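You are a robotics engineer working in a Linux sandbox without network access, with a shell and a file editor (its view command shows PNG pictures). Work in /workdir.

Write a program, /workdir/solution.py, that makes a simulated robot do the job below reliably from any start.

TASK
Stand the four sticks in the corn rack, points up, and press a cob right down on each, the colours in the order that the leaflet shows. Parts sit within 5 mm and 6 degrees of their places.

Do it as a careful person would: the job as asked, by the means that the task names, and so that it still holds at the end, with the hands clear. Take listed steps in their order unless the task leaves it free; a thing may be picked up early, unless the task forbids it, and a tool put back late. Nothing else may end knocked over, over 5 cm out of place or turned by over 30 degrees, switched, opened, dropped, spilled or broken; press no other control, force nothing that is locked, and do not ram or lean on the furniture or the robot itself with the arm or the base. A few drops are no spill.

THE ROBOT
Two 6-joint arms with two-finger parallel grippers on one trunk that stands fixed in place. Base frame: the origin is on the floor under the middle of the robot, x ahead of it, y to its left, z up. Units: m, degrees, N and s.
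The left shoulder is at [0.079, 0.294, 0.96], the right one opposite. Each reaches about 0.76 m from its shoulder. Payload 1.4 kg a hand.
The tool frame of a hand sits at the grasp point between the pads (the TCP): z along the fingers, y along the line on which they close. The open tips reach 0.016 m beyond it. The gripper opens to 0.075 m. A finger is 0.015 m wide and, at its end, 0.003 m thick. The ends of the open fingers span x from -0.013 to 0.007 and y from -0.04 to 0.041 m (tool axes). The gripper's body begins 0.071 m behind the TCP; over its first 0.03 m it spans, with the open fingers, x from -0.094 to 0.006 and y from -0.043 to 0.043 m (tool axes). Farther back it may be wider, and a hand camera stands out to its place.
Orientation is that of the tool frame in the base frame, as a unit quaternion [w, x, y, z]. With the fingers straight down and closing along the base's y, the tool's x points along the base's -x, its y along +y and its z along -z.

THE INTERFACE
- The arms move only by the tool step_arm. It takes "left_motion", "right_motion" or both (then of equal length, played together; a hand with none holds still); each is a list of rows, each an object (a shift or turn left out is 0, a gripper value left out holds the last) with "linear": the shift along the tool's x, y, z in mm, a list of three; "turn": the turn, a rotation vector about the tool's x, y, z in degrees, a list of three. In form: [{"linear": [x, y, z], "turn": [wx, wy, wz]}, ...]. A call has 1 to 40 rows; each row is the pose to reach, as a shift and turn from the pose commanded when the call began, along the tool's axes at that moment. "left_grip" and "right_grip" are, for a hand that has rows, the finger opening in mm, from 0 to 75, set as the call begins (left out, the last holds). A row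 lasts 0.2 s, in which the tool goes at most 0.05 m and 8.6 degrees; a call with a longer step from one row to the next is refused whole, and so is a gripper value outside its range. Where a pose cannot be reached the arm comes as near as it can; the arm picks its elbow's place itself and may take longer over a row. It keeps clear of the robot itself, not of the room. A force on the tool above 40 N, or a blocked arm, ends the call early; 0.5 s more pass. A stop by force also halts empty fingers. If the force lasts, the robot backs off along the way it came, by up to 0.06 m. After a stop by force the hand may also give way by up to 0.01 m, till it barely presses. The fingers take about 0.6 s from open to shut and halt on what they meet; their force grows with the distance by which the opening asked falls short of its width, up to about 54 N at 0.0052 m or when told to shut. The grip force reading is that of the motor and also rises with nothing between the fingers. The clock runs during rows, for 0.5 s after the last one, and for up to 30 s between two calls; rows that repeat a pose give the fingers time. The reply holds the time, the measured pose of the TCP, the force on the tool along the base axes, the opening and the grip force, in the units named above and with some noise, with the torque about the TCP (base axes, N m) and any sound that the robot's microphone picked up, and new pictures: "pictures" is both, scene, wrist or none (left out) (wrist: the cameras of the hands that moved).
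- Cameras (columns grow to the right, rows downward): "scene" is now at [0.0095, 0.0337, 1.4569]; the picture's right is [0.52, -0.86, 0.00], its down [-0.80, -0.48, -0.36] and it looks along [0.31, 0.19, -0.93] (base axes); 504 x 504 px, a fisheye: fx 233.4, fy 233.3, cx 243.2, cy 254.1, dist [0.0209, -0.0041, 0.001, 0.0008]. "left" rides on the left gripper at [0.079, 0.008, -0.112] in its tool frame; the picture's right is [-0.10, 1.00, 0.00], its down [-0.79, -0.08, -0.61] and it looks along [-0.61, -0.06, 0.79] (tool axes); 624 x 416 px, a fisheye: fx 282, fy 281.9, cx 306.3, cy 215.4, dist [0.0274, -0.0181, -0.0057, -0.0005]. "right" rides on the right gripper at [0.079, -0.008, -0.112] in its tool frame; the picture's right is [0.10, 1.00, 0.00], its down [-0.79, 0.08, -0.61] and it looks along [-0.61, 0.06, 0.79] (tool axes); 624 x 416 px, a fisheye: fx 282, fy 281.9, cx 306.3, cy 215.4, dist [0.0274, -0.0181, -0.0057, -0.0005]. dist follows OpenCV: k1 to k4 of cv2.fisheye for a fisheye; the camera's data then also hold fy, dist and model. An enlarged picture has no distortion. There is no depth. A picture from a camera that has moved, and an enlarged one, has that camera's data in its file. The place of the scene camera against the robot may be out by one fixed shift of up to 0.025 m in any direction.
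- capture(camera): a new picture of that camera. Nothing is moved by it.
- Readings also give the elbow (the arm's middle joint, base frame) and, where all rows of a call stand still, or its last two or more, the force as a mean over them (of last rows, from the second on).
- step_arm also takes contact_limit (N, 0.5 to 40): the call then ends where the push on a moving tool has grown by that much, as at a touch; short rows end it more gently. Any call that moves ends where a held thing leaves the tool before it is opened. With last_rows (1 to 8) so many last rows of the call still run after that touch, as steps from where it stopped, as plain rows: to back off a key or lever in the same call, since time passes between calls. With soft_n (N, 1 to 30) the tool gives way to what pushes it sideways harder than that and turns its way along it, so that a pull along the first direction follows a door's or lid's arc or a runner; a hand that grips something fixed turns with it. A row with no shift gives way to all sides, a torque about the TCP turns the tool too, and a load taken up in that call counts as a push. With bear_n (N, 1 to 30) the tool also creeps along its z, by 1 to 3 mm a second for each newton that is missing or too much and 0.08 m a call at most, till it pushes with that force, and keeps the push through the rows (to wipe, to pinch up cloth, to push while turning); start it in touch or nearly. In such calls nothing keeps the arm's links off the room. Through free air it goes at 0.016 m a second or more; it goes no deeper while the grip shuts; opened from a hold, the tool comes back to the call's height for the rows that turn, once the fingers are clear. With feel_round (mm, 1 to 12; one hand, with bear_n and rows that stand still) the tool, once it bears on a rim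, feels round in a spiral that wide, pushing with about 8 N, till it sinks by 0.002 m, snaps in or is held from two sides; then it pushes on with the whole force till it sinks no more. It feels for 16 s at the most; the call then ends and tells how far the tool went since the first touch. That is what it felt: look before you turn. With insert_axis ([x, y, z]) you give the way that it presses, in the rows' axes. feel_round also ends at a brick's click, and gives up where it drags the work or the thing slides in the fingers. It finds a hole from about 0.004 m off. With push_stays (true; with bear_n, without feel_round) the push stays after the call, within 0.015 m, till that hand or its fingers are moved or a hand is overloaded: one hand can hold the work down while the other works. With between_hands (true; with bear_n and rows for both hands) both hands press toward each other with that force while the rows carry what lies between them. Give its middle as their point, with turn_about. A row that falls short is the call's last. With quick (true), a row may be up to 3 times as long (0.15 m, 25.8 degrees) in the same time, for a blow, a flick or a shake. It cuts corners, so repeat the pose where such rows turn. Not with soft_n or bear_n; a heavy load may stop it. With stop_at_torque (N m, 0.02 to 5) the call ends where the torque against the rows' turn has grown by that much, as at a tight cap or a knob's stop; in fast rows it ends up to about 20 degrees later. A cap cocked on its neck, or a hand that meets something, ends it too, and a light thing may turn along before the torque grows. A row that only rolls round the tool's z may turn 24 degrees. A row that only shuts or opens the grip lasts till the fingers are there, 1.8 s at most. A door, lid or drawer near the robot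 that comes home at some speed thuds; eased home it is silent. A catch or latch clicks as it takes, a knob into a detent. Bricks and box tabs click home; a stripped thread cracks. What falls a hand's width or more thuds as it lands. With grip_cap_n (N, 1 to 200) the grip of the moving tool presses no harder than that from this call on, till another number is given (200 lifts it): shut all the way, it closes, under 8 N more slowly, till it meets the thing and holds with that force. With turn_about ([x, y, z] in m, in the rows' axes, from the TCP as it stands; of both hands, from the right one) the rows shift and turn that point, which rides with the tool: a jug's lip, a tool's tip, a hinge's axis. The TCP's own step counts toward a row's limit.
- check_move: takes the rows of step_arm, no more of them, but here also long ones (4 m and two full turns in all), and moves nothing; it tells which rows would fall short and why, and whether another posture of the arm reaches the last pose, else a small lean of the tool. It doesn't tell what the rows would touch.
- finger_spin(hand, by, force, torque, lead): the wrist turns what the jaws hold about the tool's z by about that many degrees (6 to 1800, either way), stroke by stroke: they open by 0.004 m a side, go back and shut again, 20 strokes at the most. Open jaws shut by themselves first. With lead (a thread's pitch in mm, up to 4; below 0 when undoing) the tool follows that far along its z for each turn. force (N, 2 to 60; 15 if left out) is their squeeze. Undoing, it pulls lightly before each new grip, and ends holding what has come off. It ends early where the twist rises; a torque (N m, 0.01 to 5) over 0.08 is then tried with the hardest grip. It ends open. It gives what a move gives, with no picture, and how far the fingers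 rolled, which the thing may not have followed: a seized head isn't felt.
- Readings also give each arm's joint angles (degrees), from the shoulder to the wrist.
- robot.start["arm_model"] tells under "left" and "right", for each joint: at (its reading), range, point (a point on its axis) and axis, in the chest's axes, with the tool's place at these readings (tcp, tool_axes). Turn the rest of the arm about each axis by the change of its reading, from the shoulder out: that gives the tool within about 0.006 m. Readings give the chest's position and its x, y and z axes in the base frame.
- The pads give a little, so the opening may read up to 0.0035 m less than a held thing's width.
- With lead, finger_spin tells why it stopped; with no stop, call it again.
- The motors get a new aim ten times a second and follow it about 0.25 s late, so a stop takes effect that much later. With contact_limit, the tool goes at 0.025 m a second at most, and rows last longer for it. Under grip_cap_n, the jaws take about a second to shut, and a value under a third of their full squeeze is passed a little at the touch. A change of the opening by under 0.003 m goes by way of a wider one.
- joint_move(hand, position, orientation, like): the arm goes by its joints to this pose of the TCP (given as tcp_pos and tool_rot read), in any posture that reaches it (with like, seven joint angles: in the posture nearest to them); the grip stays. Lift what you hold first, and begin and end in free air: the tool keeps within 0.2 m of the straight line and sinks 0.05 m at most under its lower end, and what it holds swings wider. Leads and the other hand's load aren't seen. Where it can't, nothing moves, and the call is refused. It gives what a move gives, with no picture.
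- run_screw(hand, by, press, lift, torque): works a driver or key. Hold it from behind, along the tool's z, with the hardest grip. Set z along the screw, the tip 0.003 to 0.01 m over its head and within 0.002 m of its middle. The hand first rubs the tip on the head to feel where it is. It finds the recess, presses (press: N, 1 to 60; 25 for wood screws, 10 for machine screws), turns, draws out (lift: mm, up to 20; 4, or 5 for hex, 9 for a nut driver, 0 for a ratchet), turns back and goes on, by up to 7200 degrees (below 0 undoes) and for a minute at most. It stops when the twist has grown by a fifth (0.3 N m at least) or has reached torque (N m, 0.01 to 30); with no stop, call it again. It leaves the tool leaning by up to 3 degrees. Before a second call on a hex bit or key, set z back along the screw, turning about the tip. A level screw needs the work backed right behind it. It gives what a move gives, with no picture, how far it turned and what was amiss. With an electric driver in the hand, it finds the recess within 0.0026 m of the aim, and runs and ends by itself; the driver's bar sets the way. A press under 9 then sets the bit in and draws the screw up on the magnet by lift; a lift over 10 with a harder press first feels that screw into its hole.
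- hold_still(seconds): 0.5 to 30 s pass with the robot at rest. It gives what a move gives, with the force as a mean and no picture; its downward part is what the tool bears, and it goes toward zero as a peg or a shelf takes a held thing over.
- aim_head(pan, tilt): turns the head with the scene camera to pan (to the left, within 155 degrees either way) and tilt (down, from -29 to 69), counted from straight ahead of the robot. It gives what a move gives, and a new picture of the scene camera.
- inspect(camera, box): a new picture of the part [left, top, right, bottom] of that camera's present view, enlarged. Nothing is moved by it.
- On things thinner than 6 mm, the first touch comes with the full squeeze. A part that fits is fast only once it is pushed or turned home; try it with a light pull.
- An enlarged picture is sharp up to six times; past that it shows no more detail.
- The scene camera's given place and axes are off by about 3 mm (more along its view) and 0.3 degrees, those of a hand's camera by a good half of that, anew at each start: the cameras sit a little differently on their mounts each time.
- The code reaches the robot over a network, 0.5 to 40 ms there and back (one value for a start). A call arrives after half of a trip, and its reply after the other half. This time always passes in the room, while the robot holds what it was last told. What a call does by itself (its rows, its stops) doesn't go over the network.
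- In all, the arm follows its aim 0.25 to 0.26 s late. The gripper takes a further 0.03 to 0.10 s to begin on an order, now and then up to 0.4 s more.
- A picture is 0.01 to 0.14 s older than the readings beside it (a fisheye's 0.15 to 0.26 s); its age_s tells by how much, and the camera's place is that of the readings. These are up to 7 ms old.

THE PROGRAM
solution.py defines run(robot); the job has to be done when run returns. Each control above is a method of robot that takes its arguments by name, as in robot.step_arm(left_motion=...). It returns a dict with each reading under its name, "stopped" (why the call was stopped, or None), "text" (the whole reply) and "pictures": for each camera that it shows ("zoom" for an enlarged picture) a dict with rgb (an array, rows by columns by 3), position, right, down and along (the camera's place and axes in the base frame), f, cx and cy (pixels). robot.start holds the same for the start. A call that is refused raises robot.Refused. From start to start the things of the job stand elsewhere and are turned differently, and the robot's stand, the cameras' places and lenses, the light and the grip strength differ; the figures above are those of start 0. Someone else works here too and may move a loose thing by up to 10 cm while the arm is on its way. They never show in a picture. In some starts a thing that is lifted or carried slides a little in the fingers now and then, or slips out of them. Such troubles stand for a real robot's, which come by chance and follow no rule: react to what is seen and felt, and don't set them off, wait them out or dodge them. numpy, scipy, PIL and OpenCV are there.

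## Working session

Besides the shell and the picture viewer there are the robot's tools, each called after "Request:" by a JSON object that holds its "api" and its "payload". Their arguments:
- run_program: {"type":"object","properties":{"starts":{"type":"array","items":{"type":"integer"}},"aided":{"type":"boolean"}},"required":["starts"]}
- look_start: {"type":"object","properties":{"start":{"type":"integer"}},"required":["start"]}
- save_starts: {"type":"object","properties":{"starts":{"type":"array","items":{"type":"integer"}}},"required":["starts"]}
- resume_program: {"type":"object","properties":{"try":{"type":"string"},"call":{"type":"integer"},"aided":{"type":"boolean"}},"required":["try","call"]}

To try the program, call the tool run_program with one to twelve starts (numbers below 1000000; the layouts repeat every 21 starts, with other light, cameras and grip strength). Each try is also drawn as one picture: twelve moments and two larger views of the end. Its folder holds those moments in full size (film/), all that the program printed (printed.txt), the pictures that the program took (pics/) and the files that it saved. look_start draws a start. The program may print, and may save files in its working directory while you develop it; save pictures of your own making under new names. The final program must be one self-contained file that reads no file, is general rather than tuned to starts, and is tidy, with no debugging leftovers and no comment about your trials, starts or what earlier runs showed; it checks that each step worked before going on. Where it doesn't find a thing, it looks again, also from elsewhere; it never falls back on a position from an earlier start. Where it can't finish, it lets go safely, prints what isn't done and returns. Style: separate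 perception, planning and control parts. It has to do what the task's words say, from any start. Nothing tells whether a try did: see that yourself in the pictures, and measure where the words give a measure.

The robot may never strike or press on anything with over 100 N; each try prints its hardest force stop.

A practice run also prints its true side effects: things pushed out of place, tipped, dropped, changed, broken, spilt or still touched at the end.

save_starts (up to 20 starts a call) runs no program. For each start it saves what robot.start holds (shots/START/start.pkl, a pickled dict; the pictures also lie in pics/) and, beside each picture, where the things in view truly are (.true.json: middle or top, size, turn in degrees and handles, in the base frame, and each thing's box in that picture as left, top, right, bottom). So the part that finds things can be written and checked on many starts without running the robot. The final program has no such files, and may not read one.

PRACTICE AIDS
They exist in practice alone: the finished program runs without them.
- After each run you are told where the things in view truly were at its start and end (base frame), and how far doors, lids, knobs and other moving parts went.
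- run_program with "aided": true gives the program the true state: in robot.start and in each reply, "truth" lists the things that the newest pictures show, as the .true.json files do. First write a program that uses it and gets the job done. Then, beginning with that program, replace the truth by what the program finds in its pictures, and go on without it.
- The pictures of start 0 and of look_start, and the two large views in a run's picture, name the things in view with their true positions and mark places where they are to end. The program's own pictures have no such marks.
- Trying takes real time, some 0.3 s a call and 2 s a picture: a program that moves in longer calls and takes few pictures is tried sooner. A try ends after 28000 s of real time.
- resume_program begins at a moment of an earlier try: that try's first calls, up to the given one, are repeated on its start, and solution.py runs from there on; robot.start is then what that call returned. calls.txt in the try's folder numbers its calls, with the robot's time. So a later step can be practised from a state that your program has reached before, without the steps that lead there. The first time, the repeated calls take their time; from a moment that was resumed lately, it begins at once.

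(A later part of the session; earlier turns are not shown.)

```bash
cd /workdir; cat dev/parts/60_body.py; cat dev/parts/55_grips.py | head -200
```

```text
# ======================================================================================
# Control: the arms and cameras
# ======================================================================================

FRICTION_LAG = np.array([0.25, 0.95, 0.4, 0.45, 0.35, 0.33]) * DEG     # by which a joint trails its aim
STIFFNESS = np.array([80, 80, 80, 10, 10, 10])      # of the joints, in N m for a radian
RUN_UP = (0, 0.3, 0.55, 0.7, 0.8, 0.87, 0.92, 0.96, 0.99, 1)      # slowing down, row by row
LONGEST_LEAD = 0.04         # of the pose commanded over the tool
MOST_ROWS = 40              # in one call
SHOULDER_JERK = 0.003       # by so much the shoulder's stick and slip scatters the place where the tool stops

# Covariance of a camera's pose, beyond what the calibration knows of.
HAND_VIEW_DOUBT = np.diag(np.repeat([0.003, 0.3 * DEG], 3) ** 2)
SCENE_VIEW_DOUBT = np.diag(np.repeat([0.0015, 0.05 * DEG], 3) ** 2)


def straining(hand, q, force, point):
    """By how much the joints' aims must lead them for the arm to push with a point of the tool's frame."""
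    return force @ slopes(lambda q: apply(forward(hand, q), point), q) / STIFFNESS


def shoulder_swing(hand, pose, point):
    """How a point of the tool's frame moves, for each radian, when only the shoulder lowers the arm."""
    shoulder = link_frames(hand, solve_joints(hand, pose))[0]
    return np.cross(shoulder[:3, 1], apply(pose, point) - shoulder[:3, 3])


def joint_path(hand, start, waypoints):
    """Joint angles, a row's step apart, on the way through these waypoints."""
    path = [start]
    for q in waypoints:
        probe = forward(hand, np.linspace(path[-1], q, 9))
        steps = 8 * difference(probe[:-1], probe[1:])
        count = max(np.linalg.norm(steps[:, :3], axis=1).max() / 0.035,
                    np.linalg.norm(steps[:, 3:], axis=1).max() / (7 * DEG), np.abs(q - path[-1]).max() / (6 * DEG))
        path += list(np.linspace(path[-1], q, int(count) + 2)[1:])
    return path[1:]


class Body:
    """The robot, spoken to in true poses and joint angles."""

    def __init__(self, robot):
        self.robot, self.reply = robot, robot.start
        self.calibration = Calibration()
        self.aim = {hand: forward(hand, self.read_joints(hand)) for hand in HANDS}     # the poses commanded
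        self.way = {hand: np.zeros(6) for hand in HANDS}        # in which each joint went last
        self.load = dict.fromkeys(HANDS)
        self.snaps = 0          # how many have been heard
        self.lenses = dict(robot.start["pictures"])
        self.gains = {}         # that undo each camera's colour cast
        self.mounts = {hand: inverse(self.read_pose(hand)) @ camera_pose(self.lenses[hand]) for hand in HANDS}

    def call(self, control, **arguments):
        try:
            reply = getattr(self.robot, control)(**arguments)
        except self.robot.Refused as refusal:
            raise Trouble(f"{control} was refused: {refusal}") from None
        self.snaps += any(line.startswith("heard") and "snap" in line for line in reply["text"].splitlines())
        return reply

    def read_pose(self, hand):
        w, x, y, z = self.reply[f"{hand}_tool_rot"]
        return pose_of(self.reply[f"{hand}_tcp_pos"], Rotation.from_quat([x, y, z, w]).as_matrix())

    def read_joints(self, hand):
        """The joint readings, sharpened by the tool's position, which is read more finely."""
        q = joints_from_reading(hand, self.reply[f"{hand}_joint angles"])
        moves = slopes(lambda q: forward(hand, q)[:3, 3], q)
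        miss = self.reply[f"{hand}_tcp_pos"] - forward(hand, q)[:3, 3]
        return q + moves.T @ np.linalg.solve(moves @ moves.T + 0.06 ** 2 * np.eye(3), miss)

    def joints(self, hand):
        q = self.read_joints(hand)
        return q + self.calibration.joint_errors(hand, q)

    def pose(self, hand):
        return forward(hand, self.joints(hand))

    def opening(self, hand):
        return self.reply[f"{hand}_gripper_width"]

    def balls(self, hand):
        return arm_balls(hand, self.joints(hand), self.opening(hand), self.load[hand])

    def holds(self, hand):
        load = self.load[hand]
        return load is not None and self.opening(hand) > load.part.shape.radius

    def held(self, hand):
        """The part in a hand, with its pose brought up to date."""
        load = self.load[hand]
        load.part.pose = self.pose(hand) @ load.seat
        return load.part

    def carrying(self, hand, q):
        """The lead of the aims that bears a hand's load."""
        load = self.load[hand]
        if load is None:
            return np.zeros(6)
        return straining(hand, q, load.part.shape.weight * Z, apply(load.seat, 0.45 * load.part.shape.length * Z))

    def as_read(self, hand, q):
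        return q - self.calibration.joint_errors(hand, q - self.calibration.joint_errors(hand, q))

    def motion(self, hand, aims):
        steps = difference(self.aim[hand], np.array(aims))
        for last, step in zip(steps, steps[1:]):
            if np.linalg.norm(step[3:] - last[3:]) > np.pi:     # the turn goes on past half a circle
                step[3:] -= 2 * np.pi * unit(step[3:])
        return {f"{hand}_motion": [{"linear": (step[:3] * 1000).tolist(), "turn": (step[3:] / DEG).tolist()}
                                   for step in steps]}

    def rehearse(self, hand, aims):
        """How many of these aims the robot would reach, and why it would go no farther."""
        verdict = self.call("check_move", **self.motion(hand, aims))["text"]
        short = re.search(r"fall short.*?\(row (\d+): ([^;)]*)", verdict)
        return (int(short[1]) - 1, short[2]) if short else (len(aims), None)

    def resync(self, hand):
        self.aim[hand], self.way[hand] = forward(hand, self.read_joints(hand)), np.zeros(6)

    def play(self, hand, aims):
        """Send the tool through these poses; returns why it stopped early, if it did.

        A row that falls short would end its call unannounced, so such rows are left out.
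        """
        poses = [self.aim[hand]]
        for aim in aims:
            poses += list(spaced(poses[-1], aim, 0.045, 8 * DEG))
        for first in range(1, len(poses), MOST_ROWS):
            count, hindrance = self.rehearse(hand, poses[first:first + MOST_ROWS])
            if count:
                self.reply = self.call("step_arm", **self.motion(hand, poses[first:first + count]))
                self.aim[hand] = poses[first + count - 1]
                if self.reply["stopped"]:
                    self.resync(hand)
                    return self.reply["stopped"]
            if hindrance:
                return hindrance
        return None

    def lead(self, hand, q):
        """By how much the joints' aims lead them, for their friction and for the load."""
        return self.way[hand] * FRICTION_LAG + self.carrying(hand, q)

    def leading(self, hand, path):
        """Aims that make the joints pass these true angles."""
        aims, last = [], self.read_joints(hand)
        for q in self.as_read(hand, np.array(path)):
            self.way[hand] = np.where(np.abs(q - last) > 0.02 * DEG, np.sign(q - last), self.way[hand])
            aims.append(forward(hand, q + self.lead(hand, q)))
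            last = q
        return aims

    def can_follow(self, hand, waypoints):
        """Whether the robot's own care for its limits and its other arm lets it follow these waypoints."""
        path = np.array(joint_path(hand, self.joints(hand), waypoints))
        sample = path[::-(len(path) // MOST_ROWS + 1)][::-1]
        return self.rehearse(hand, forward(hand, self.as_read(hand, sample)))[1] is None

    def follow(self, hand, waypoints):
        """Move the joints evenly from one waypoint to the next."""
        leg = np.abs(waypoints[-1] - ([self.joints(hand)] + waypoints)[-2])
        stopped = self.play(hand, self.leading(hand, joint_path(hand, self.joints(hand), waypoints) + waypoints[-1:]))
        if stopped:
            return stopped
        if apart(self.read_pose(hand), self.aim[hand]) > LONGEST_LEAD:
            self.resync(hand)
            return "it fell short"
        if leg[:3].min() > 3 * DEG:
            # The pose commanded is never told, but after a long move it shows in the readings.
            q = self.read_joints(hand)
            self.aim[hand] = between(self.aim[hand], forward(hand, q + self.lead(hand, q)), [0.4])[0]
        return None

    def glide(self, hand, pose, stride=0.02):
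        """Move the tool along a straight line."""
        return self.play(hand, self.leading(hand, solve_joints(hand, spaced(self.pose(hand), pose, stride, 5 * DEG))))

    def approach(self, hand, pose, direction, tolerance, point=np.zeros(3), rounds=3):
        """Bring a point of the tool's frame exactly to where it is at a pose, ready to go on in a direction.

        Each round backs the joints off and brings them in from the same side, so their friction stays the same.
        """
        q = self.as_read(hand, solve_joints(hand, pose))
        onward = solve_joints(hand, shifted(pose, 0.01 * direction)) - solve_joints(hand, pose)
        way = np.where(onward + 0.1 * DEG * self.way[hand] < 0, -1.0, 1.0)
        run_up = inverse(forward(hand, q)) @ forward(hand, q - way * (2 * FRICTION_LAG + 0.2 * DEG))
        centre, swung = pose_of(point), unit(shoulder_swing(hand, pose, point)) @ pose[:3, :3]
        for done in range(rounds):
            miss, twist = np.split(difference(self.pose(hand) @ centre, pose @ centre), 2)
            sag = swung * (swung @ miss)
            excess = np.linalg.norm([miss - sag, sag, twist], axis=1) / [tolerance, SHOULDER_JERK, 0.8 * DEG]
            if not np.array_equal(way, self.way[hand]) or np.linalg.norm(miss) > 0.02:
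                self.way[hand] = way
                aim = forward(hand, q + self.lead(hand, q))
            elif excess.max() > 1:
                gains = np.linalg.norm([miss - sag, sag, twist], axis=1) / [0.0012, 0.005, DEG]
                gains = np.clip(gains, 0.5, 1.0 if done < 2 else 0.65)
                step = np.r_[gains[0] * (miss - sag) + gains[1] * sag, gains[2] * twist]
                aim = self.aim[hand] @ centre @ nudge(step) @ inverse(centre)
            else:
                break
            if apart(forward(hand, q), aim) > LONGEST_LEAD:
                break
            start = shifted(aim @ run_up, -0.004 * direction)
            if self.play(hand, [*spaced(self.aim[hand], start, 0.02, 5 * DEG), *between(start, aim, RUN_UP)]):
                break

    def feed(self, hand, shift, stride=0.004):
        """Shift the aim, keeping its lead."""
        aims = list(spaced(self.aim[hand], shifted(self.aim[hand], shift), stride, DEG))
        self.play(hand, aims + aims[-1:])

    def dip(self, hand, point, depth):
        """Lower a point of the tool's frame by the shoulder alone, so that no other joint can take it off its way."""
        shoulder = link_frames(hand, self.read_joints(hand))[0]
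        angle = -depth / shoulder_swing(hand, self.pose(hand), point)[2]
        swings = pose_of(np.zeros(3), turn(1, np.linspace(0, angle, int(depth / 0.0015) + 2)[1:]))
        self.play(hand, shoulder @ swings @ inverse(shoulder) @ self.aim[hand])

    def lean(self, hand, lead):
        """The aim that leads the joints, as they stand, by these angles."""
        q = self.read_joints(hand)
        return forward(hand, q + lead)

    def push(self, hand, force, point):
        """Push with a point of the tool's frame for a moment, and ease off again."""
        aim = self.lean(hand, straining(hand, self.read_joints(hand), force, point))
        self.play(hand, list(spaced(self.aim[hand], aim, 0.01, 3 * DEG)) + [aim] * 2)
        self.relax(hand)

    def relax(self, hand):
        self.play(hand, spaced(self.aim[hand], self.lean(hand, 0.0), 0.02, 5 * DEG))
        self.way[hand] = np.zeros(6)

    def set_load(self, hand, load):
        """Note what a hand holds now, and let its aim make up for the change of weight."""
        q = self.read_joints(hand)
        before = self.carrying(hand, q)
        self.load[hand] = load
        change = self.carrying(hand, q) - before
        if change.any():
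            self.play(hand, [self.aim[hand] @ inverse(forward(hand, q)) @ forward(hand, q + change)])

    def grip(self, hand, opening):
        if abs(self.opening(hand) - opening) > 0.002:
            order = {f"{hand}_grip": 1000 * opening, **self.motion(hand, [self.aim[hand]])}
            self.reply = self.call("step_arm", **order)
            if self.reply["stopped"]:
                self.resync(hand)

    def turn_head(self, pan, tilt):
        self.reply = self.call("aim_head", pan=pan / DEG, tilt=tilt / DEG)
        self.lenses["scene"] = self.reply["pictures"]["scene"]

    def place(self, view):
        view.pose = self.calibration.camera(view)
        view.doubt = self.calibration.doubt_against_rack(view)
        view.doubt += SCENE_VIEW_DOUBT if view.camera == "scene" else HAND_VIEW_DOUBT
        return view

    def look(self, camera, points, margin=0.2):
        """An enlarged view that shows these points with some margin, as far as the camera sees them."""
        lens = self.lenses[camera]
        if camera == "scene":
            joints, read = None, camera_pose(lens)
        else:
            self.reply = self.call("hold_still", seconds=0.5)
            joints, read = self.read_joints(camera), self.read_pose(camera) @ self.mounts[camera]
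        pixels = fisheye_pixels(lens, apply(inverse(self.calibration.camera(Eye(camera, joints, read))), points))
        size = np.array(lens["rgb"].shape[1::-1])
        half = np.clip(np.ptp(pixels, axis=0).max() * (0.5 + margin), size[0] / 12, size[1] / 2 - 1)
        middle = np.clip((pixels.min(0) + pixels.max(0)) / 2, half, size - half - 1)
        box = [int(v) for v in np.r_[middle - half, middle + half]]
        picture = self.call("inspect", camera=camera, box=box)["pictures"]["zoom"]
        if camera not in self.gains:
            self.gains[camera] = colour_gains(View(camera, picture, joints))
        return self.place(View(camera, picture, joints, self.gains[camera]))


# ======================================================================================
# Planning: grips and hand-overs
# ======================================================================================

@dataclass(frozen=True)
class Handling:
    """How a kind of part is taken and set in."""
    opening: float          # of the fingers, before they take it...
    narrow_opening: float   # ... where another part lies close by...
    least_opening: float    # ... and once they have landed on something
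    pick_depth: float       # how far the tool point goes past the axis of a lying part
    pick_heights: tuple     # distances from the foot at which it may be picked up...
    hold_heights: tuple     # ... or taken in the air
    passing_cost: float     # how much better a hold must be to be worth a hand-over


HANDLING = {
    STICK: Handling(0.026, 0.017, 0.013, -0.007, (0.047, 0.056, 0.065, 0.074, 0.081),
                    (0.018, 0.033, 0.048, 0.063, 0.078, 0.088, 0.098, 0.108), 0.5),
    COB: Handling(0.064, 0.052, 0.05, 0.0, (0.045, 0.06, 0.075, 0.09), (0.03, 0.045, 0.06, 0.075, 0.09, 0.102), 0.9)}
STAND_OFF = 0.06            # a hand comes to a part in a straight line from this far
LONGEST_NUDGE = 0.03        # of a loose part that lies in the fingers' way
HOVER = 0.06                # a part is first brought this high over its place
STEADY_BEND = 35 * DEG      # a straighter elbow leaves little room to line up before its friction reads as a force


def grip_pose(height, lean, spin=0.0, depth=0.0, flip=0.0):
    """Tool pose in a part's frame; with a positive lean the fingers point toward the foot."""
    height, lean, spin, flip = np.broadcast_arrays(height, lean, spin, flip)
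    rot = tool_axes(spin, lean, flip)
    return pose_of(np.multiply.outer(height, Z) + depth * rot[..., 2], rot)


def spun(angle):
    return pose_of(np.zeros(3), turn(2, angle))


def backed(pose, distance):
    return pose @ pose_of(-distance * Z)


def comfort(room, hand, poses, opening):
    """How well an arm takes these poses: 1 with room to spare, below 0 if it cannot."""
    q = solve_joints(hand, poses)
    score = np.minimum(np.minimum(joint_room(q) / (10 * DEG), (q[..., 2] - ELBOW_STRAIGHT) / (40 * DEG)), 1)
    reached = score > 0
    if reached.any():
        gaps = room.gaps(hand, q[reached], opening, reaching=True)
        score[reached] = np.min([score[reached], (gaps[:, :FINGERS_START].min(-1) - 0.004) / 0.016,
                                 gaps[:, FINGERS_START:].min(-1) / 0.008], 0)
    return score


def best_placing(room, hand, grips, shape, goal):
    """For each grip on a part, the best tool pose to bring the part to its goal, with a score."""
    poses = goal @ spun(np.arange(0, 360, 6) * DEG) @ grips[:, None]
    opening = HANDLING[shape].opening
    score = np.minimum(comfort(room, hand, poses, opening), comfort(room, hand, shifted(poses, HOVER * Z), opening))
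    ranking = score - 0.3 * np.abs(solve_joints(hand, poses)[..., 4])
    best = np.arange(len(grips)), ranking.argmax(1)
    return poses[best], score[best]


def standard_grips(shape):
    """The grips with which a part is taken in the air or where it stands."""
    heights, leans = combinations(HANDLING[shape].hold_heights, np.array([-32, -16, 0, 8, 16, 22, 28, 36]) * DEG)
    grips = grip_pose(heights, leans)
    palm = carried(grips, PALM_BALLS)
    return grips[(distance_to_part(palm[0], Part(shape, np.eye(4))) - palm[1]).min(1) > 0.004]


def plan_hold(room, part):
    """The hand and the tool pose that best hold a part where it stands, with a score."""
    grips, options = standard_grips(part.shape), []
    for hand in HANDS:
        tools, scores = best_placing(room, hand, grips, part.shape, part.pose)
        best = np.argmax(scores - 2 * np.abs(grips[:, 2, 3] - 0.07))
        options.append((hand, tools[best], scores[best]))
    return max(options, key=lambda option: option[2])


def hand_gaps(shape, giving, taking):
    """Least gap between two hands at these poses while one of them lets go and the other takes hold."""
    shut, opened = hand_balls(2 * shape.radius), hand_balls(HANDLING[shape].opening)
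    return np.minimum(gaps_between(carried(giving, shut), carried(taking, opened)).min(-1),
                      gaps_between(carried(giving, opened), carried(taking, shut)).min(-1))


class Route:
    """Rates the ways from a grip on a part to its goal: directly, or by one or two hand-overs."""

    def __init__(self, room, shape, goal, setbacks):
        self.room, self.shape, self.goal = room, shape, goal
        self.setbacks = setbacks        # the hands and grips that have failed at this goal
        self.grips = standard_grips(shape)
        self.merits = {hand: self.direct(hand, self.grips) for hand in HANDS}
        passing = self.passing(self.grips)
        self.merits = {hand: np.maximum(self.merits[hand], (passing + self.merits[OTHER[hand]]).max(1))
                       for hand in HANDS}

    def direct(self, hand, grips):
        """Merit of setting the part in with each of these grips; the hand's camera had better see below its foot."""
        tools, score = best_placing(self.room, hand, grips, self.shape, self.goal)
        bend = solve_joints(hand, shifted(tools, HOVER * Z))[:, 2] - ELBOW_STRAIGHT
        below = apply(inverse(grips), -0.016 * Z) - CAMERA_SEAT[hand]
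        blind = np.clip(np.arctan2(below[:, 0], below[:, 2]) / (4 * DEG) - 0.6, 0, 1)
        camera_on_top = grips[:, 2, 0] > 0
        merit = (score - 0.06 / np.maximum(score, 0.05) - 6 * np.abs(grips[:, 2, 3] - 0.08) - 0.25 * blind
                 - 0.8 * camera_on_top - 9 * np.maximum(STEADY_BEND - bend, 0))
        for failed in (grip for holder, grip in self.setbacks if holder == hand):
            merit -= 0.2 + 0.45 * (angle_between(grips[:, 2, :3], failed[2, :3]) < 12 * DEG)
        return np.where(score > 0, merit, -np.inf)

    def passing(self, grips):
        """Merit, below 0, of passing the part from each of these grips to each of the standard ones."""
        facing = spun(110 * DEG - np.arctan2(grips[:, 1, 2], grips[:, 0, 2])) @ grips
        gaps = np.array([hand_gaps(self.shape, grip, self.grips) for grip in facing])
        off_middle = np.abs(self.grips[:, 2, 3] - self.shape.length / 2)
        merit = 25 * np.minimum(gaps - 0.016, 0) - 2 * off_middle - HANDLING[self.shape].passing_cost
        return np.where(gaps > 0.007, merit, -np.inf)

    def onward(self, hand, grips):
        """Merit of each standard grip of the other hand as the next one after each of these."""
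        return self.passing(grips) + self.merits[OTHER[hand]]

    def prospect(self, hand, grips):
        """Merit of each of these grips, allowing for its coming out a little otherwise than planned."""
        merits = []
        for error in (0, -1, 1):
            taken = shifted(grips, 0.005 * error * Z) @ pose_of(np.zeros(3), turn(1, 5 * DEG * error))
            merits.append(np.maximum(self.direct(hand, taken), self.onward(hand, taken).max(1)))
        return np.mean(np.maximum(merits, merits[0] - 3), 0)


@dataclass
class Pick:
    """How to pick a part up."""
    hand: str
    grip: np.ndarray        # the tool's pose in the part's frame
    opening: float


def plan_pick(room, part, route, whim):
    """The pick that serves best for a lying part, or None; a whim varies the choice."""
    random = np.random.default_rng(int(100 * whim))
    handling = HANDLING[part.shape]
    heights, leans, flips = combinations(handling.pick_heights, np.arange(-48, 37, 6) * DEG, (0, np.pi))
    spins = np.array([0, -10, 10, -20, 20]) * DEG
    grips = grip_pose(heights[:, None], leans[:, None], spins, handling.pick_depth, flips[:, None])
    tools, best = part.pose @ grips, (-np.inf, None)
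    for hand in HANDS:
        q = solve_joints(hand, tools)
        score = np.minimum(comfort(replace(room, give=LONGEST_NUDGE), hand, tools, handling.opening),
                           comfort(room, hand, backed(tools, STAND_OFF), handling.opening))
        gaps = np.minimum(room.gaps(hand, q, handling.opening, reaching=True)[..., FINGERS_START:].min(-1), 0.004)
        strain = 0.5 * np.abs(leans[:, None]) + 2 * np.abs(spins) + 0.2 * np.abs(q[..., 5]) - 60 * gaps
        score = np.where(score > 0, score - strain, -np.inf)
        usable = np.flatnonzero(score.max(1) > -np.inf)
        if not len(usable):
            continue
        options = usable, score[usable].argmax(1)
        merit = score[options] + route.prospect(hand, grips[options])
        merit += whim * (random.random(len(merit)) + random.random())
        if merit.max() > best[0]:
            opening = np.clip(handling.opening + 2 * gaps[options], handling.narrow_opening, handling.opening)
            best = (merit.max(), Pick(hand, grips[options][merit.argmax()], opening[merit.argmax()]))
    return best[1]


def above_table(tool, opening, table):
    """The tool pose, drawn back so far that the fingers no more than touch the table."""
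    middles, radii = carried(tool, hand_balls(opening))
    return backed(tool, max(table - 0.003 - (middles[:, 2] - radii).min(), 0) / -tool[2, 2])


def plan_lay_down(room, hand, load, origin):
    """Tool pose that holds a part lying low over a free spot, best of all over the one it came from."""
    shape = load.part.shape
    x, y, yaw = combinations(np.arange(0.4, 0.61, 0.05), np.arange(-0.3, 0.31, 0.05), np.arange(0, 360, 30) * DEG)
    middles = np.r_[[origin.middle] * 2, np.c_[x, y, x]]
    middles[:, 2] = room.table + max(shape.radius + 0.008, 0.028)
    axes = np.r_[[origin.axis, -origin.axis], heading(yaw)] * [1, 1, 0]
    parts = np.array([part_pose(middle - shape.length / 2 * axis, axis) for middle, axis in zip(middles, axes)])
    tools = parts[:, None] @ spun(np.arange(0, 360, 15) * DEG) @ inverse(load.seat)
    tools = tools[range(len(tools)), tools[..., 2, 2].argmin(1)]
    opening = HANDLING[shape].opening
    merit = np.min([comfort(room, hand, tools, opening), comfort(room, hand, shifted(tools, HOVER * Z), opening),
                    room.gaps(hand, solve_joints(hand, tools), opening, load, True)[:, LOAD_START:].min(1) / 0.01], 0)
    if merit.max() <= 0:
        raise Trouble(f"there is no place to lay the {load.part} down")
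    distance = np.linalg.norm(middles - origin.middle, axis=1)
    return tools[np.where(merit > 0, merit + (np.arange(len(merit)) < 2) - distance, -np.inf).argmax()]


def meetings(room, giver, load, grip, place):
    """Joints of the giver, and the taker's grip spun to suit, for hand-overs near a place; the best first."""
    taker, shape = OTHER[giver], load.part.shape
    opening = HANDLING[shape].opening
    grips = spun(np.arange(0, 360, 5) * DEG) @ grip
    gaps = hand_gaps(shape, inverse(load.seat), grips)
```

```bash
cd /workdir/dev; python seq.py 054_start1068 660 1120 | head -80; cat mont.py
```

```text
698 call 651 664s l [728. 100. 988.] pitch -15 bend 58 [-24.  61. -19. -60.  31.   1.]
700 call 653 665s r [644. -77. 958.] pitch 33 bend 32 [ 13.  54. -44.  35.  39. -41.]
732 call 684 700s l [545.  49. 829.] pitch 71 bend 31 [-25.  62. -45.  54.  -1. -28.]
752 call 703 718s l [558.  49. 845.] pitch 71 bend 14 [-24.  69. -62.  64.  -1. -27.]
758 call 709 725s r [733.  32. 984.] pitch -14 bend 33 [ 31.  73. -43. -45. -20.  -1.]
760 call 711 726s r [ 238. -299. 1007.] pitch 85 bend 97 [ -1. -15.  21.  79.   2.  -1.]
772 call 722 740s r [728.  33. 975.] pitch -18 bend 35 [ 31.  75. -42. -53. -19.  -3.]
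774 call 724 741s r [ 238. -299. 1007.] pitch 85 bend 97 [ -1. -15.  21.  79.   2.  -1.]
779 call 729 746s r [729.  32. 975.] pitch -18 bend 35 [ 31.  75. -42. -53. -19.  -3.]
781 call 731 747s r [ 238. -299. 1007.] pitch 85 bend 97 [ -1. -15.  21.  79.   2.  -1.]
786 call 736 752s r [728.  32. 974.] pitch -19 bend 35 [ 31.  76. -42. -54. -19.  -3.]
788 call 738 754s r [ 237. -299. 1007.] pitch 85 bend 97 [ -1. -15.  21.  79.   2.  -1.]
798 call 748 762s r [731.  34. 971.] pitch -18 bend 32 [ 31.  77. -44. -52. -19.  -3.]
800 call 750 763s r [ 237. -299. 1007.] pitch 85 bend 97 [ -1. -15.  21.  79.   2.  -1.]
809 call 759 774s r [728.  33. 976.] pitch -19 bend 35 [ 31.  75. -41. -53. -18.  -3.]
811 call 761 775s r [ 237. -300. 1007.] pitch 85 bend 97 [ -1. -15.  21.  79.   2.  -1.]
819 call 768 783s r [729.  33. 976.] pitch -18 bend 35 [ 31.  75. -41. -53. -18.  -3.]
821 call 770 784s r [ 237. -300. 1007.] pitch 85 bend 97 [ -1. -15.  21.  79.   2.  -1.]
824 call 773 786s r [729.  33. 976.] pitch -18 bend 35 [ 31.  75. -41. -53. -18.  -3.]
826 call 775 788s r [ 237. -300. 1007.] pitch 85 bend 97 [ -1. -15.  21.  79.   2.  -1.]
836 call 785 796s r [732.  35. 974.] pitch -18 bend 32 [ 31.  77. -44. -51. -18.  -2.]
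838 call 787 796s r [ 237. -300. 1007.] pitch 85 bend 97 [ -1. -15.  21.  79.   2.  -1.]
849 call 798 810s r [728.  29. 975.] pitch -17 bend 37 [ 30.  74. -39. -53. -18.  -2.]
851 call 800 811s r [ 237. -300. 1007.] pitch 85 bend 97 [ -1. -15.  21.  79.   2.  -1.]
863 call 811 824s r [729.  31. 976.] pitch -19 bend 36 [ 30.  75. -41. -54. -17.  -3.]
865 call 813 826s r [ 237. -300. 1007.] pitch 85 bend 97 [ -1. -15.  21.  79.   2.  -1.]
870 call 818 831s r [729.  31. 975.] pitch -19 bend 36 [ 30.  75. -40. -54. -17.  -3.]
872 call 820 832s r [ 237. -300. 1007.] pitch 85 bend 97 [ -1. -15.  21.  79.   2.  -1.]
882 call 830 840s r [730.  29. 968.] pitch -18 bend 36 [ 30.  75. -41. -53. -18.  -1.]
884 call 832 841s r [ 237. -300. 1007.] pitch 85 bend 97 [ -1. -15.  21.  79.   2.  -1.]
891 call 839 849s r [729.  33. 978.] pitch -19 bend 35 [ 30.  75. -41. -54. -17.  -3.]
893 call 841 850s r [ 237. -300. 1007.] pitch 85 bend 97 [ -1. -15.  21.  79.   2.  -1.]
900 call 848 858s r [728.  30. 975.] pitch -18 bend 37 [ 30.  74. -40. -53. -17.  -3.]
902 call 850 859s r [ 237. -300. 1007.] pitch 85 bend 97 [ -1. -15.  21.  79.   2.  -1.]
907 call 855 864s r [729.  29. 974.] pitch -19 bend 36 [ 30.  75. -40. -55. -17.  -3.]
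910 call 857 865s r [ 236. -300. 1007.] pitch 85 bend 97 [ -1. -15.  21.  79.   2.  -1.]
920 call 867 872s r [732.  31. 970.] pitch -18 bend 34 [ 30.  76. -42. -53. -17.  -2.]
922 call 869 874s r [ 236. -300. 1007.] pitch 85 bend 97 [ -1. -15.  21.  79.   2.  -1.]
933 call 880 887s r [725.  31. 977.] pitch -18 bend 38 [ 30.  73. -38. -55. -17.  -3.]
935 call 882 888s r [ 236. -300. 1007.] pitch 85 bend 97 [ -1. -15.  21.  79.   2.  -1.]
940 call 887 893s r [726.  30. 975.] pitch -18 bend 38 [ 30.  74. -39. -55. -17.  -3.]
942 call 889 894s r [ 236. -300. 1007.] pitch 85 bend 97 [ -1. -15.  21.  80.   2.  -1.]
949 call 896 902s r [727.  31. 975.] pitch -19 bend 37 [ 30.  74. -39. -55. -17.  -3.]
951 call 898 904s r [ 236. -300. 1007.] pitch 85 bend 97 [ -1. -15.  21.  80.   2.  -1.]
962 call 908 911s r [729.  32. 971.] pitch -18 bend 36 [ 30.  75. -41. -54. -17.  -2.]
964 call 910 912s r [ 236. -300. 1007.] pitch 85 bend 97 [ -1. -15.  21.  80.   2.  -1.]
975 call 921 926s r [730.  31. 976.] pitch -18 bend 36 [ 30.  74. -40. -53. -17.  -2.]
977 call 923 927s r [ 236. -300. 1007.] pitch 85 bend 97 [ -1. -15.  21.  80.   2.  -1.]
984 call 930 934s r [730.  30. 973.] pitch -18 bend 36 [ 30.  75. -41. -54. -17.  -3.]
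986 call 932 936s r [ 236. -300. 1007.] pitch 85 bend 97 [ -1. -15.  21.  80.   2.  -1.]
989 call 935 938s r [730.  30. 973.] pitch -18 bend 35 [ 30.  75. -41. -54. -17.  -3.]
991 call 937 939s r [ 236. -300. 1007.] pitch 85 bend 97 [ -1. -15.  21.  80.   2.  -1.]
1022 call 967 966s l [728.  33. 984.] pitch -19 bend 44 [-29.  71. -33. -60.  32.   4.]
import sys
from PIL import Image, ImageDraw
def mont(files,out='/workdir/pics/m1.png',cols=3,size=504):
    rows=(len(files)+cols-1)//cols
    W=Image.new('RGB',(size*cols,size*rows))
    for i,f in enumerate(files):
        im=Image.open(f).convert('RGB'); k=size/max(im.size); im=im.resize((int(im.size[0]*k),int(im.size[1]*k)),Image.LANCZOS)
        ImageDraw.Draw(im).text((3,3),f.split('/')[-1],fill=(0,255,255))
        W.paste(im,((i%cols)*size,(i//cols)*size))
    W.save(out)
if __name__=='__main__':
    mont(sys.argv[3:],cols=int(sys.argv[1]),size=int(sys.argv[2]))
```

```bash
cd /workdir/dev; P=../runs/054_start1068/pics; ls $P | sort -n | awk -F_ '$1>=755 && $1<=1120' | grep png | tr '\n' ' '; python mont.py 4 380 $P/772_zoom.png $P/774_zoom.png $P/775_zoom.png $P/786_zoom.png $P/798_zoom.png $P/801_zoom.png $P/1022_zoom.png ../runs/054_start1068/film/09_865s.png; grep -n "def watch_postures" -A32 parts/*.py; grep -n "def go_to_any" -A22 parts/*.py; grep -n "def unlike" -A14 parts/*.py
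```

```text
756_zoom.png 758_zoom.png 760_zoom.png 761_zoom.png 772_zoom.png 774_zoom.png 775_zoom.png 779_zoom.png 781_zoom.png 782_zoom.png 786_zoom.png 788_zoom.png 789_zoom.png 796_zoom.png 798_zoom.png 800_zoom.png 801_zoom.png 809_zoom.png 811_zoom.png 812_zoom.png 819_zoom.png 821_zoom.png 822_zoom.png 824_zoom.png 826_zoom.png 827_zoom.png 834_zoom.png 836_zoom.png 838_zoom.png 839_zoom.png 849_zoom.png 851_zoom.png 852_zoom.png 863_zoom.png 865_zoom.png 866_zoom.png 870_zoom.png 872_zoom.png 873_zoom.png 880_zoom.png 882_zoom.png 884_zoom.png 885_zoom.png 891_zoom.png 893_zoom.png 894_zoom.png 900_zoom.png 902_zoom.png 903_zoom.png 907_zoom.png 910_zoom.png 911_zoom.png 918_zoom.png 920_zoom.png 922_zoom.png 923_zoom.png 933_zoom.png 935_zoom.png 936_zoom.png 940_zoom.png 942_zoom.png 943_zoom.png 949_zoom.png 951_zoom.png 952_zoom.png 959_zoom.png 962_zoom.png 964_zoom.png 965_zoom.png 975_zoom.png 977_zoom.png 978_zoom.png 984_zoom.png 986_zoom.png 987_zoom.png 989_zoom.png 991_zoom.png 992_zoom.png 1009_zoom.png 1010_zoom.png 1011_zoom.png 1012_zoom.png 1013_zoom.png 1014_zoom.png 1015_zoom.png 1020_zoom.png 1022_zoom.png 1024_zoom.png 1025_zoom.png 1031_zoom.png 1033_zoom.png 1034_zoom.png 1036_zoom.png 1038_zoom.png 1039_zoom.png 1041_zoom.png 1043_zoom.png 1044_zoom.png 1051_zoom.png 1053_zoom.png 1055_zoom.png 1056_zoom.png 1064_zoom.png 1066_zoom.png 1067_zoom.png 1071_zoom.png 1073_zoom.png 1074_zoom.png 1078_zoom.png 1080_zoom.png 1081_zoom.png 1089_zoom.png 1091_zoom.png 1093_zoom.png 1094_zoom.png 1100_zoom.png 1102_zoom.png 1103_zoom.png 1109_zoom.png 1111_zoom.png 1112_zoom.png 1114_zoom.png 1116_zoom.png 1117_zoom.png parts/50_room.py:227:def watch_postures(room, hand, vital, wanted, eyes):
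parts/50_room.py-228-    """Postures from which a hand's camera sees the vital points, and most of the wanted ones, from a new side."""
parts/50_room.py-229-    random = np.random.default_rng(4)
parts/50_room.py-230-    n = 6000
parts/50_room.py-231-    target = vital.mean(0)
parts/50_room.py-232-    azimuth, distance = random.uniform(-120, 120, n) * DEG, random.uniform(0.18, 0.55, n)
parts/50_room.py-233-    elevation, roll = random.uniform(11, 45, n) * DEG, random.normal(0, 8, n) * DEG
parts/50_room.py-234-    poses = viewpoint(hand, target, distance, azimuth, elevation, random.uniform(12, 26, n) * DEG, roll)
parts/50_room.py-235-    q = solve_joints(hand, poses)
parts/50_room.py-236-    novelty = np.min([np.abs(np.sin(azimuth - np.arctan2(*(target - eye)[1::-1]))) for eye in eyes], 0)
parts/50_room.py-237-    merit = novelty - 1.2 * distance - 0.5 * elevation - 0.3 * np.abs(roll)
parts/50_room.py-238-    chosen = np.flatnonzero(joint_room(q) > 5 * DEG)
parts/50_room.py-239-    chosen = chosen[room.clearance(hand, q[chosen], WIDE_OPEN) > 0.035]
parts/50_room.py-240-    points = np.r_[vital, wanted]
parts/50_room.py-241-    ranking = {}
parts/50_room.py-242-    for k in chosen[np.argsort(-merit[chosen])]:
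parts/50_room.py-243-        eye = apply(poses[k], CAMERA_SEAT[hand])
parts/50_room.py-244-        lines = eye + np.linspace(0, 1.4, 90)[:, None, None] * (vital - eye)
parts/50_room.py-245-        if any((distance_to_part(lines if part.shape is STICK else lines[:64], part) < 0.01).any()
parts/50_room.py-246-               for part in room.parts):
parts/50_room.py-247-            continue
parts/50_room.py-248-        hidden = (hidden_by_balls(eye, points, room.other_arm[0], room.other_arm[1] + 0.004)
parts/50_room.py-249-                  | hidden_by_balls(eye, points, *carried(poses[k], hand_balls(WIDE_OPEN))) | room.hides(eye, points))
parts/50_room.py-250-        if not hidden[:len(vital)].any():
parts/50_room.py-251-            ranking[k] = merit[k] - 0.5 * hidden.mean()
parts/50_room.py-252-        if len(ranking) >= 60:
parts/50_room.py-253-            break
parts/50_room.py-254-    return unlike(q[sorted(ranking, key=ranking.get, reverse=True)])
parts/50_room.py-255-
parts/50_room.py-256-
parts/50_room.py-257-def plan_retreat(room, hand, pose, opening, load=None, distance=0.07):
parts/50_room.py-258-    """Tool pose to draw back to in a straight line, with the fingers sliding along what lies between them."""
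parts/50_room.py-259-    ways = turn(1, np.arange(-90, 91, 10) * DEG) @ -Z @ pose[:3, :3].T
parts/70_scout.py:80:    def go_to_any(self, hand, postures, headroom=0.0):
parts/70_scout.py-81-        """Take an arm to the first of these postures that has a free path; returns whether one has."""
parts/70_scout.py-82-        body, room = self.body, self.room(hand, headroom=headroom)
parts/70_scout.py-83-        for q in postures:
parts/70_scout.py-84-            if np.abs(body.joints(hand) - q).max() < 1.5 * DEG:
parts/70_scout.py-85-                return True
parts/70_scout.py-86-            for berth in (0.0, 0.03, 0.07):
parts/70_scout.py-87-                wary = replace(room, other_arm=(room.other_arm[0], room.other_arm[1] + berth))
parts/70_scout.py-88-                path = plan_path(wary, hand, body.joints(hand), q, body.opening(hand), body.load[hand])
parts/70_scout.py-89-                if path is None:
parts/70_scout.py-90-                    break
parts/70_scout.py-91-                if body.can_follow(hand, path):
parts/70_scout.py-92-                    self.check_move(hand, body.follow(hand, path))
parts/70_scout.py-93-                    return True
parts/70_scout.py-94-        return False
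parts/70_scout.py-95-
parts/70_scout.py-96-    def go(self, hand, q, headroom=0.0):
parts/70_scout.py-97-        if not self.go_to_any(hand, [q], headroom):
parts/70_scout.py-98-            raise Trouble(f"no free path for the {hand} arm")
parts/70_scout.py-99-
parts/70_scout.py-100-    def glide(self, hand, pose, stride=0.02):
parts/70_scout.py-101-        self.check_move(hand, self.body.glide(hand, pose, stride))
parts/70_scout.py-102-
parts/50_room.py:180:def unlike(postures, count=4):
parts/50_room.py-181-    """The first few postures, leaving out those that are much like an earlier one."""
parts/50_room.py-182-    kept = []
parts/50_room.py-183-    for q in postures:
parts/50_room.py-184-        if len(kept) < count and all(np.abs(q - other).max() > 15 * DEG for other in kept):
parts/50_room.py-185-            kept.append(q)
parts/50_room.py-186-    return kept
parts/50_room.py-187-
parts/50_room.py-188-
parts/50_room.py-189-def survey_postures(room, hand, rack, count):
parts/50_room.py-190-    """Postures, as unlike each other as can be, from which a hand's camera sees the whole rack."""
parts/50_room.py-191-    random = np.random.default_rng(1)
parts/50_room.py-192-    n = 3000
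parts/50_room.py-193-    target = apply(rack, RACK_HEIGHT * Z)
parts/50_room.py-194-    ahead = target - ARM_ROOT[hand]
```

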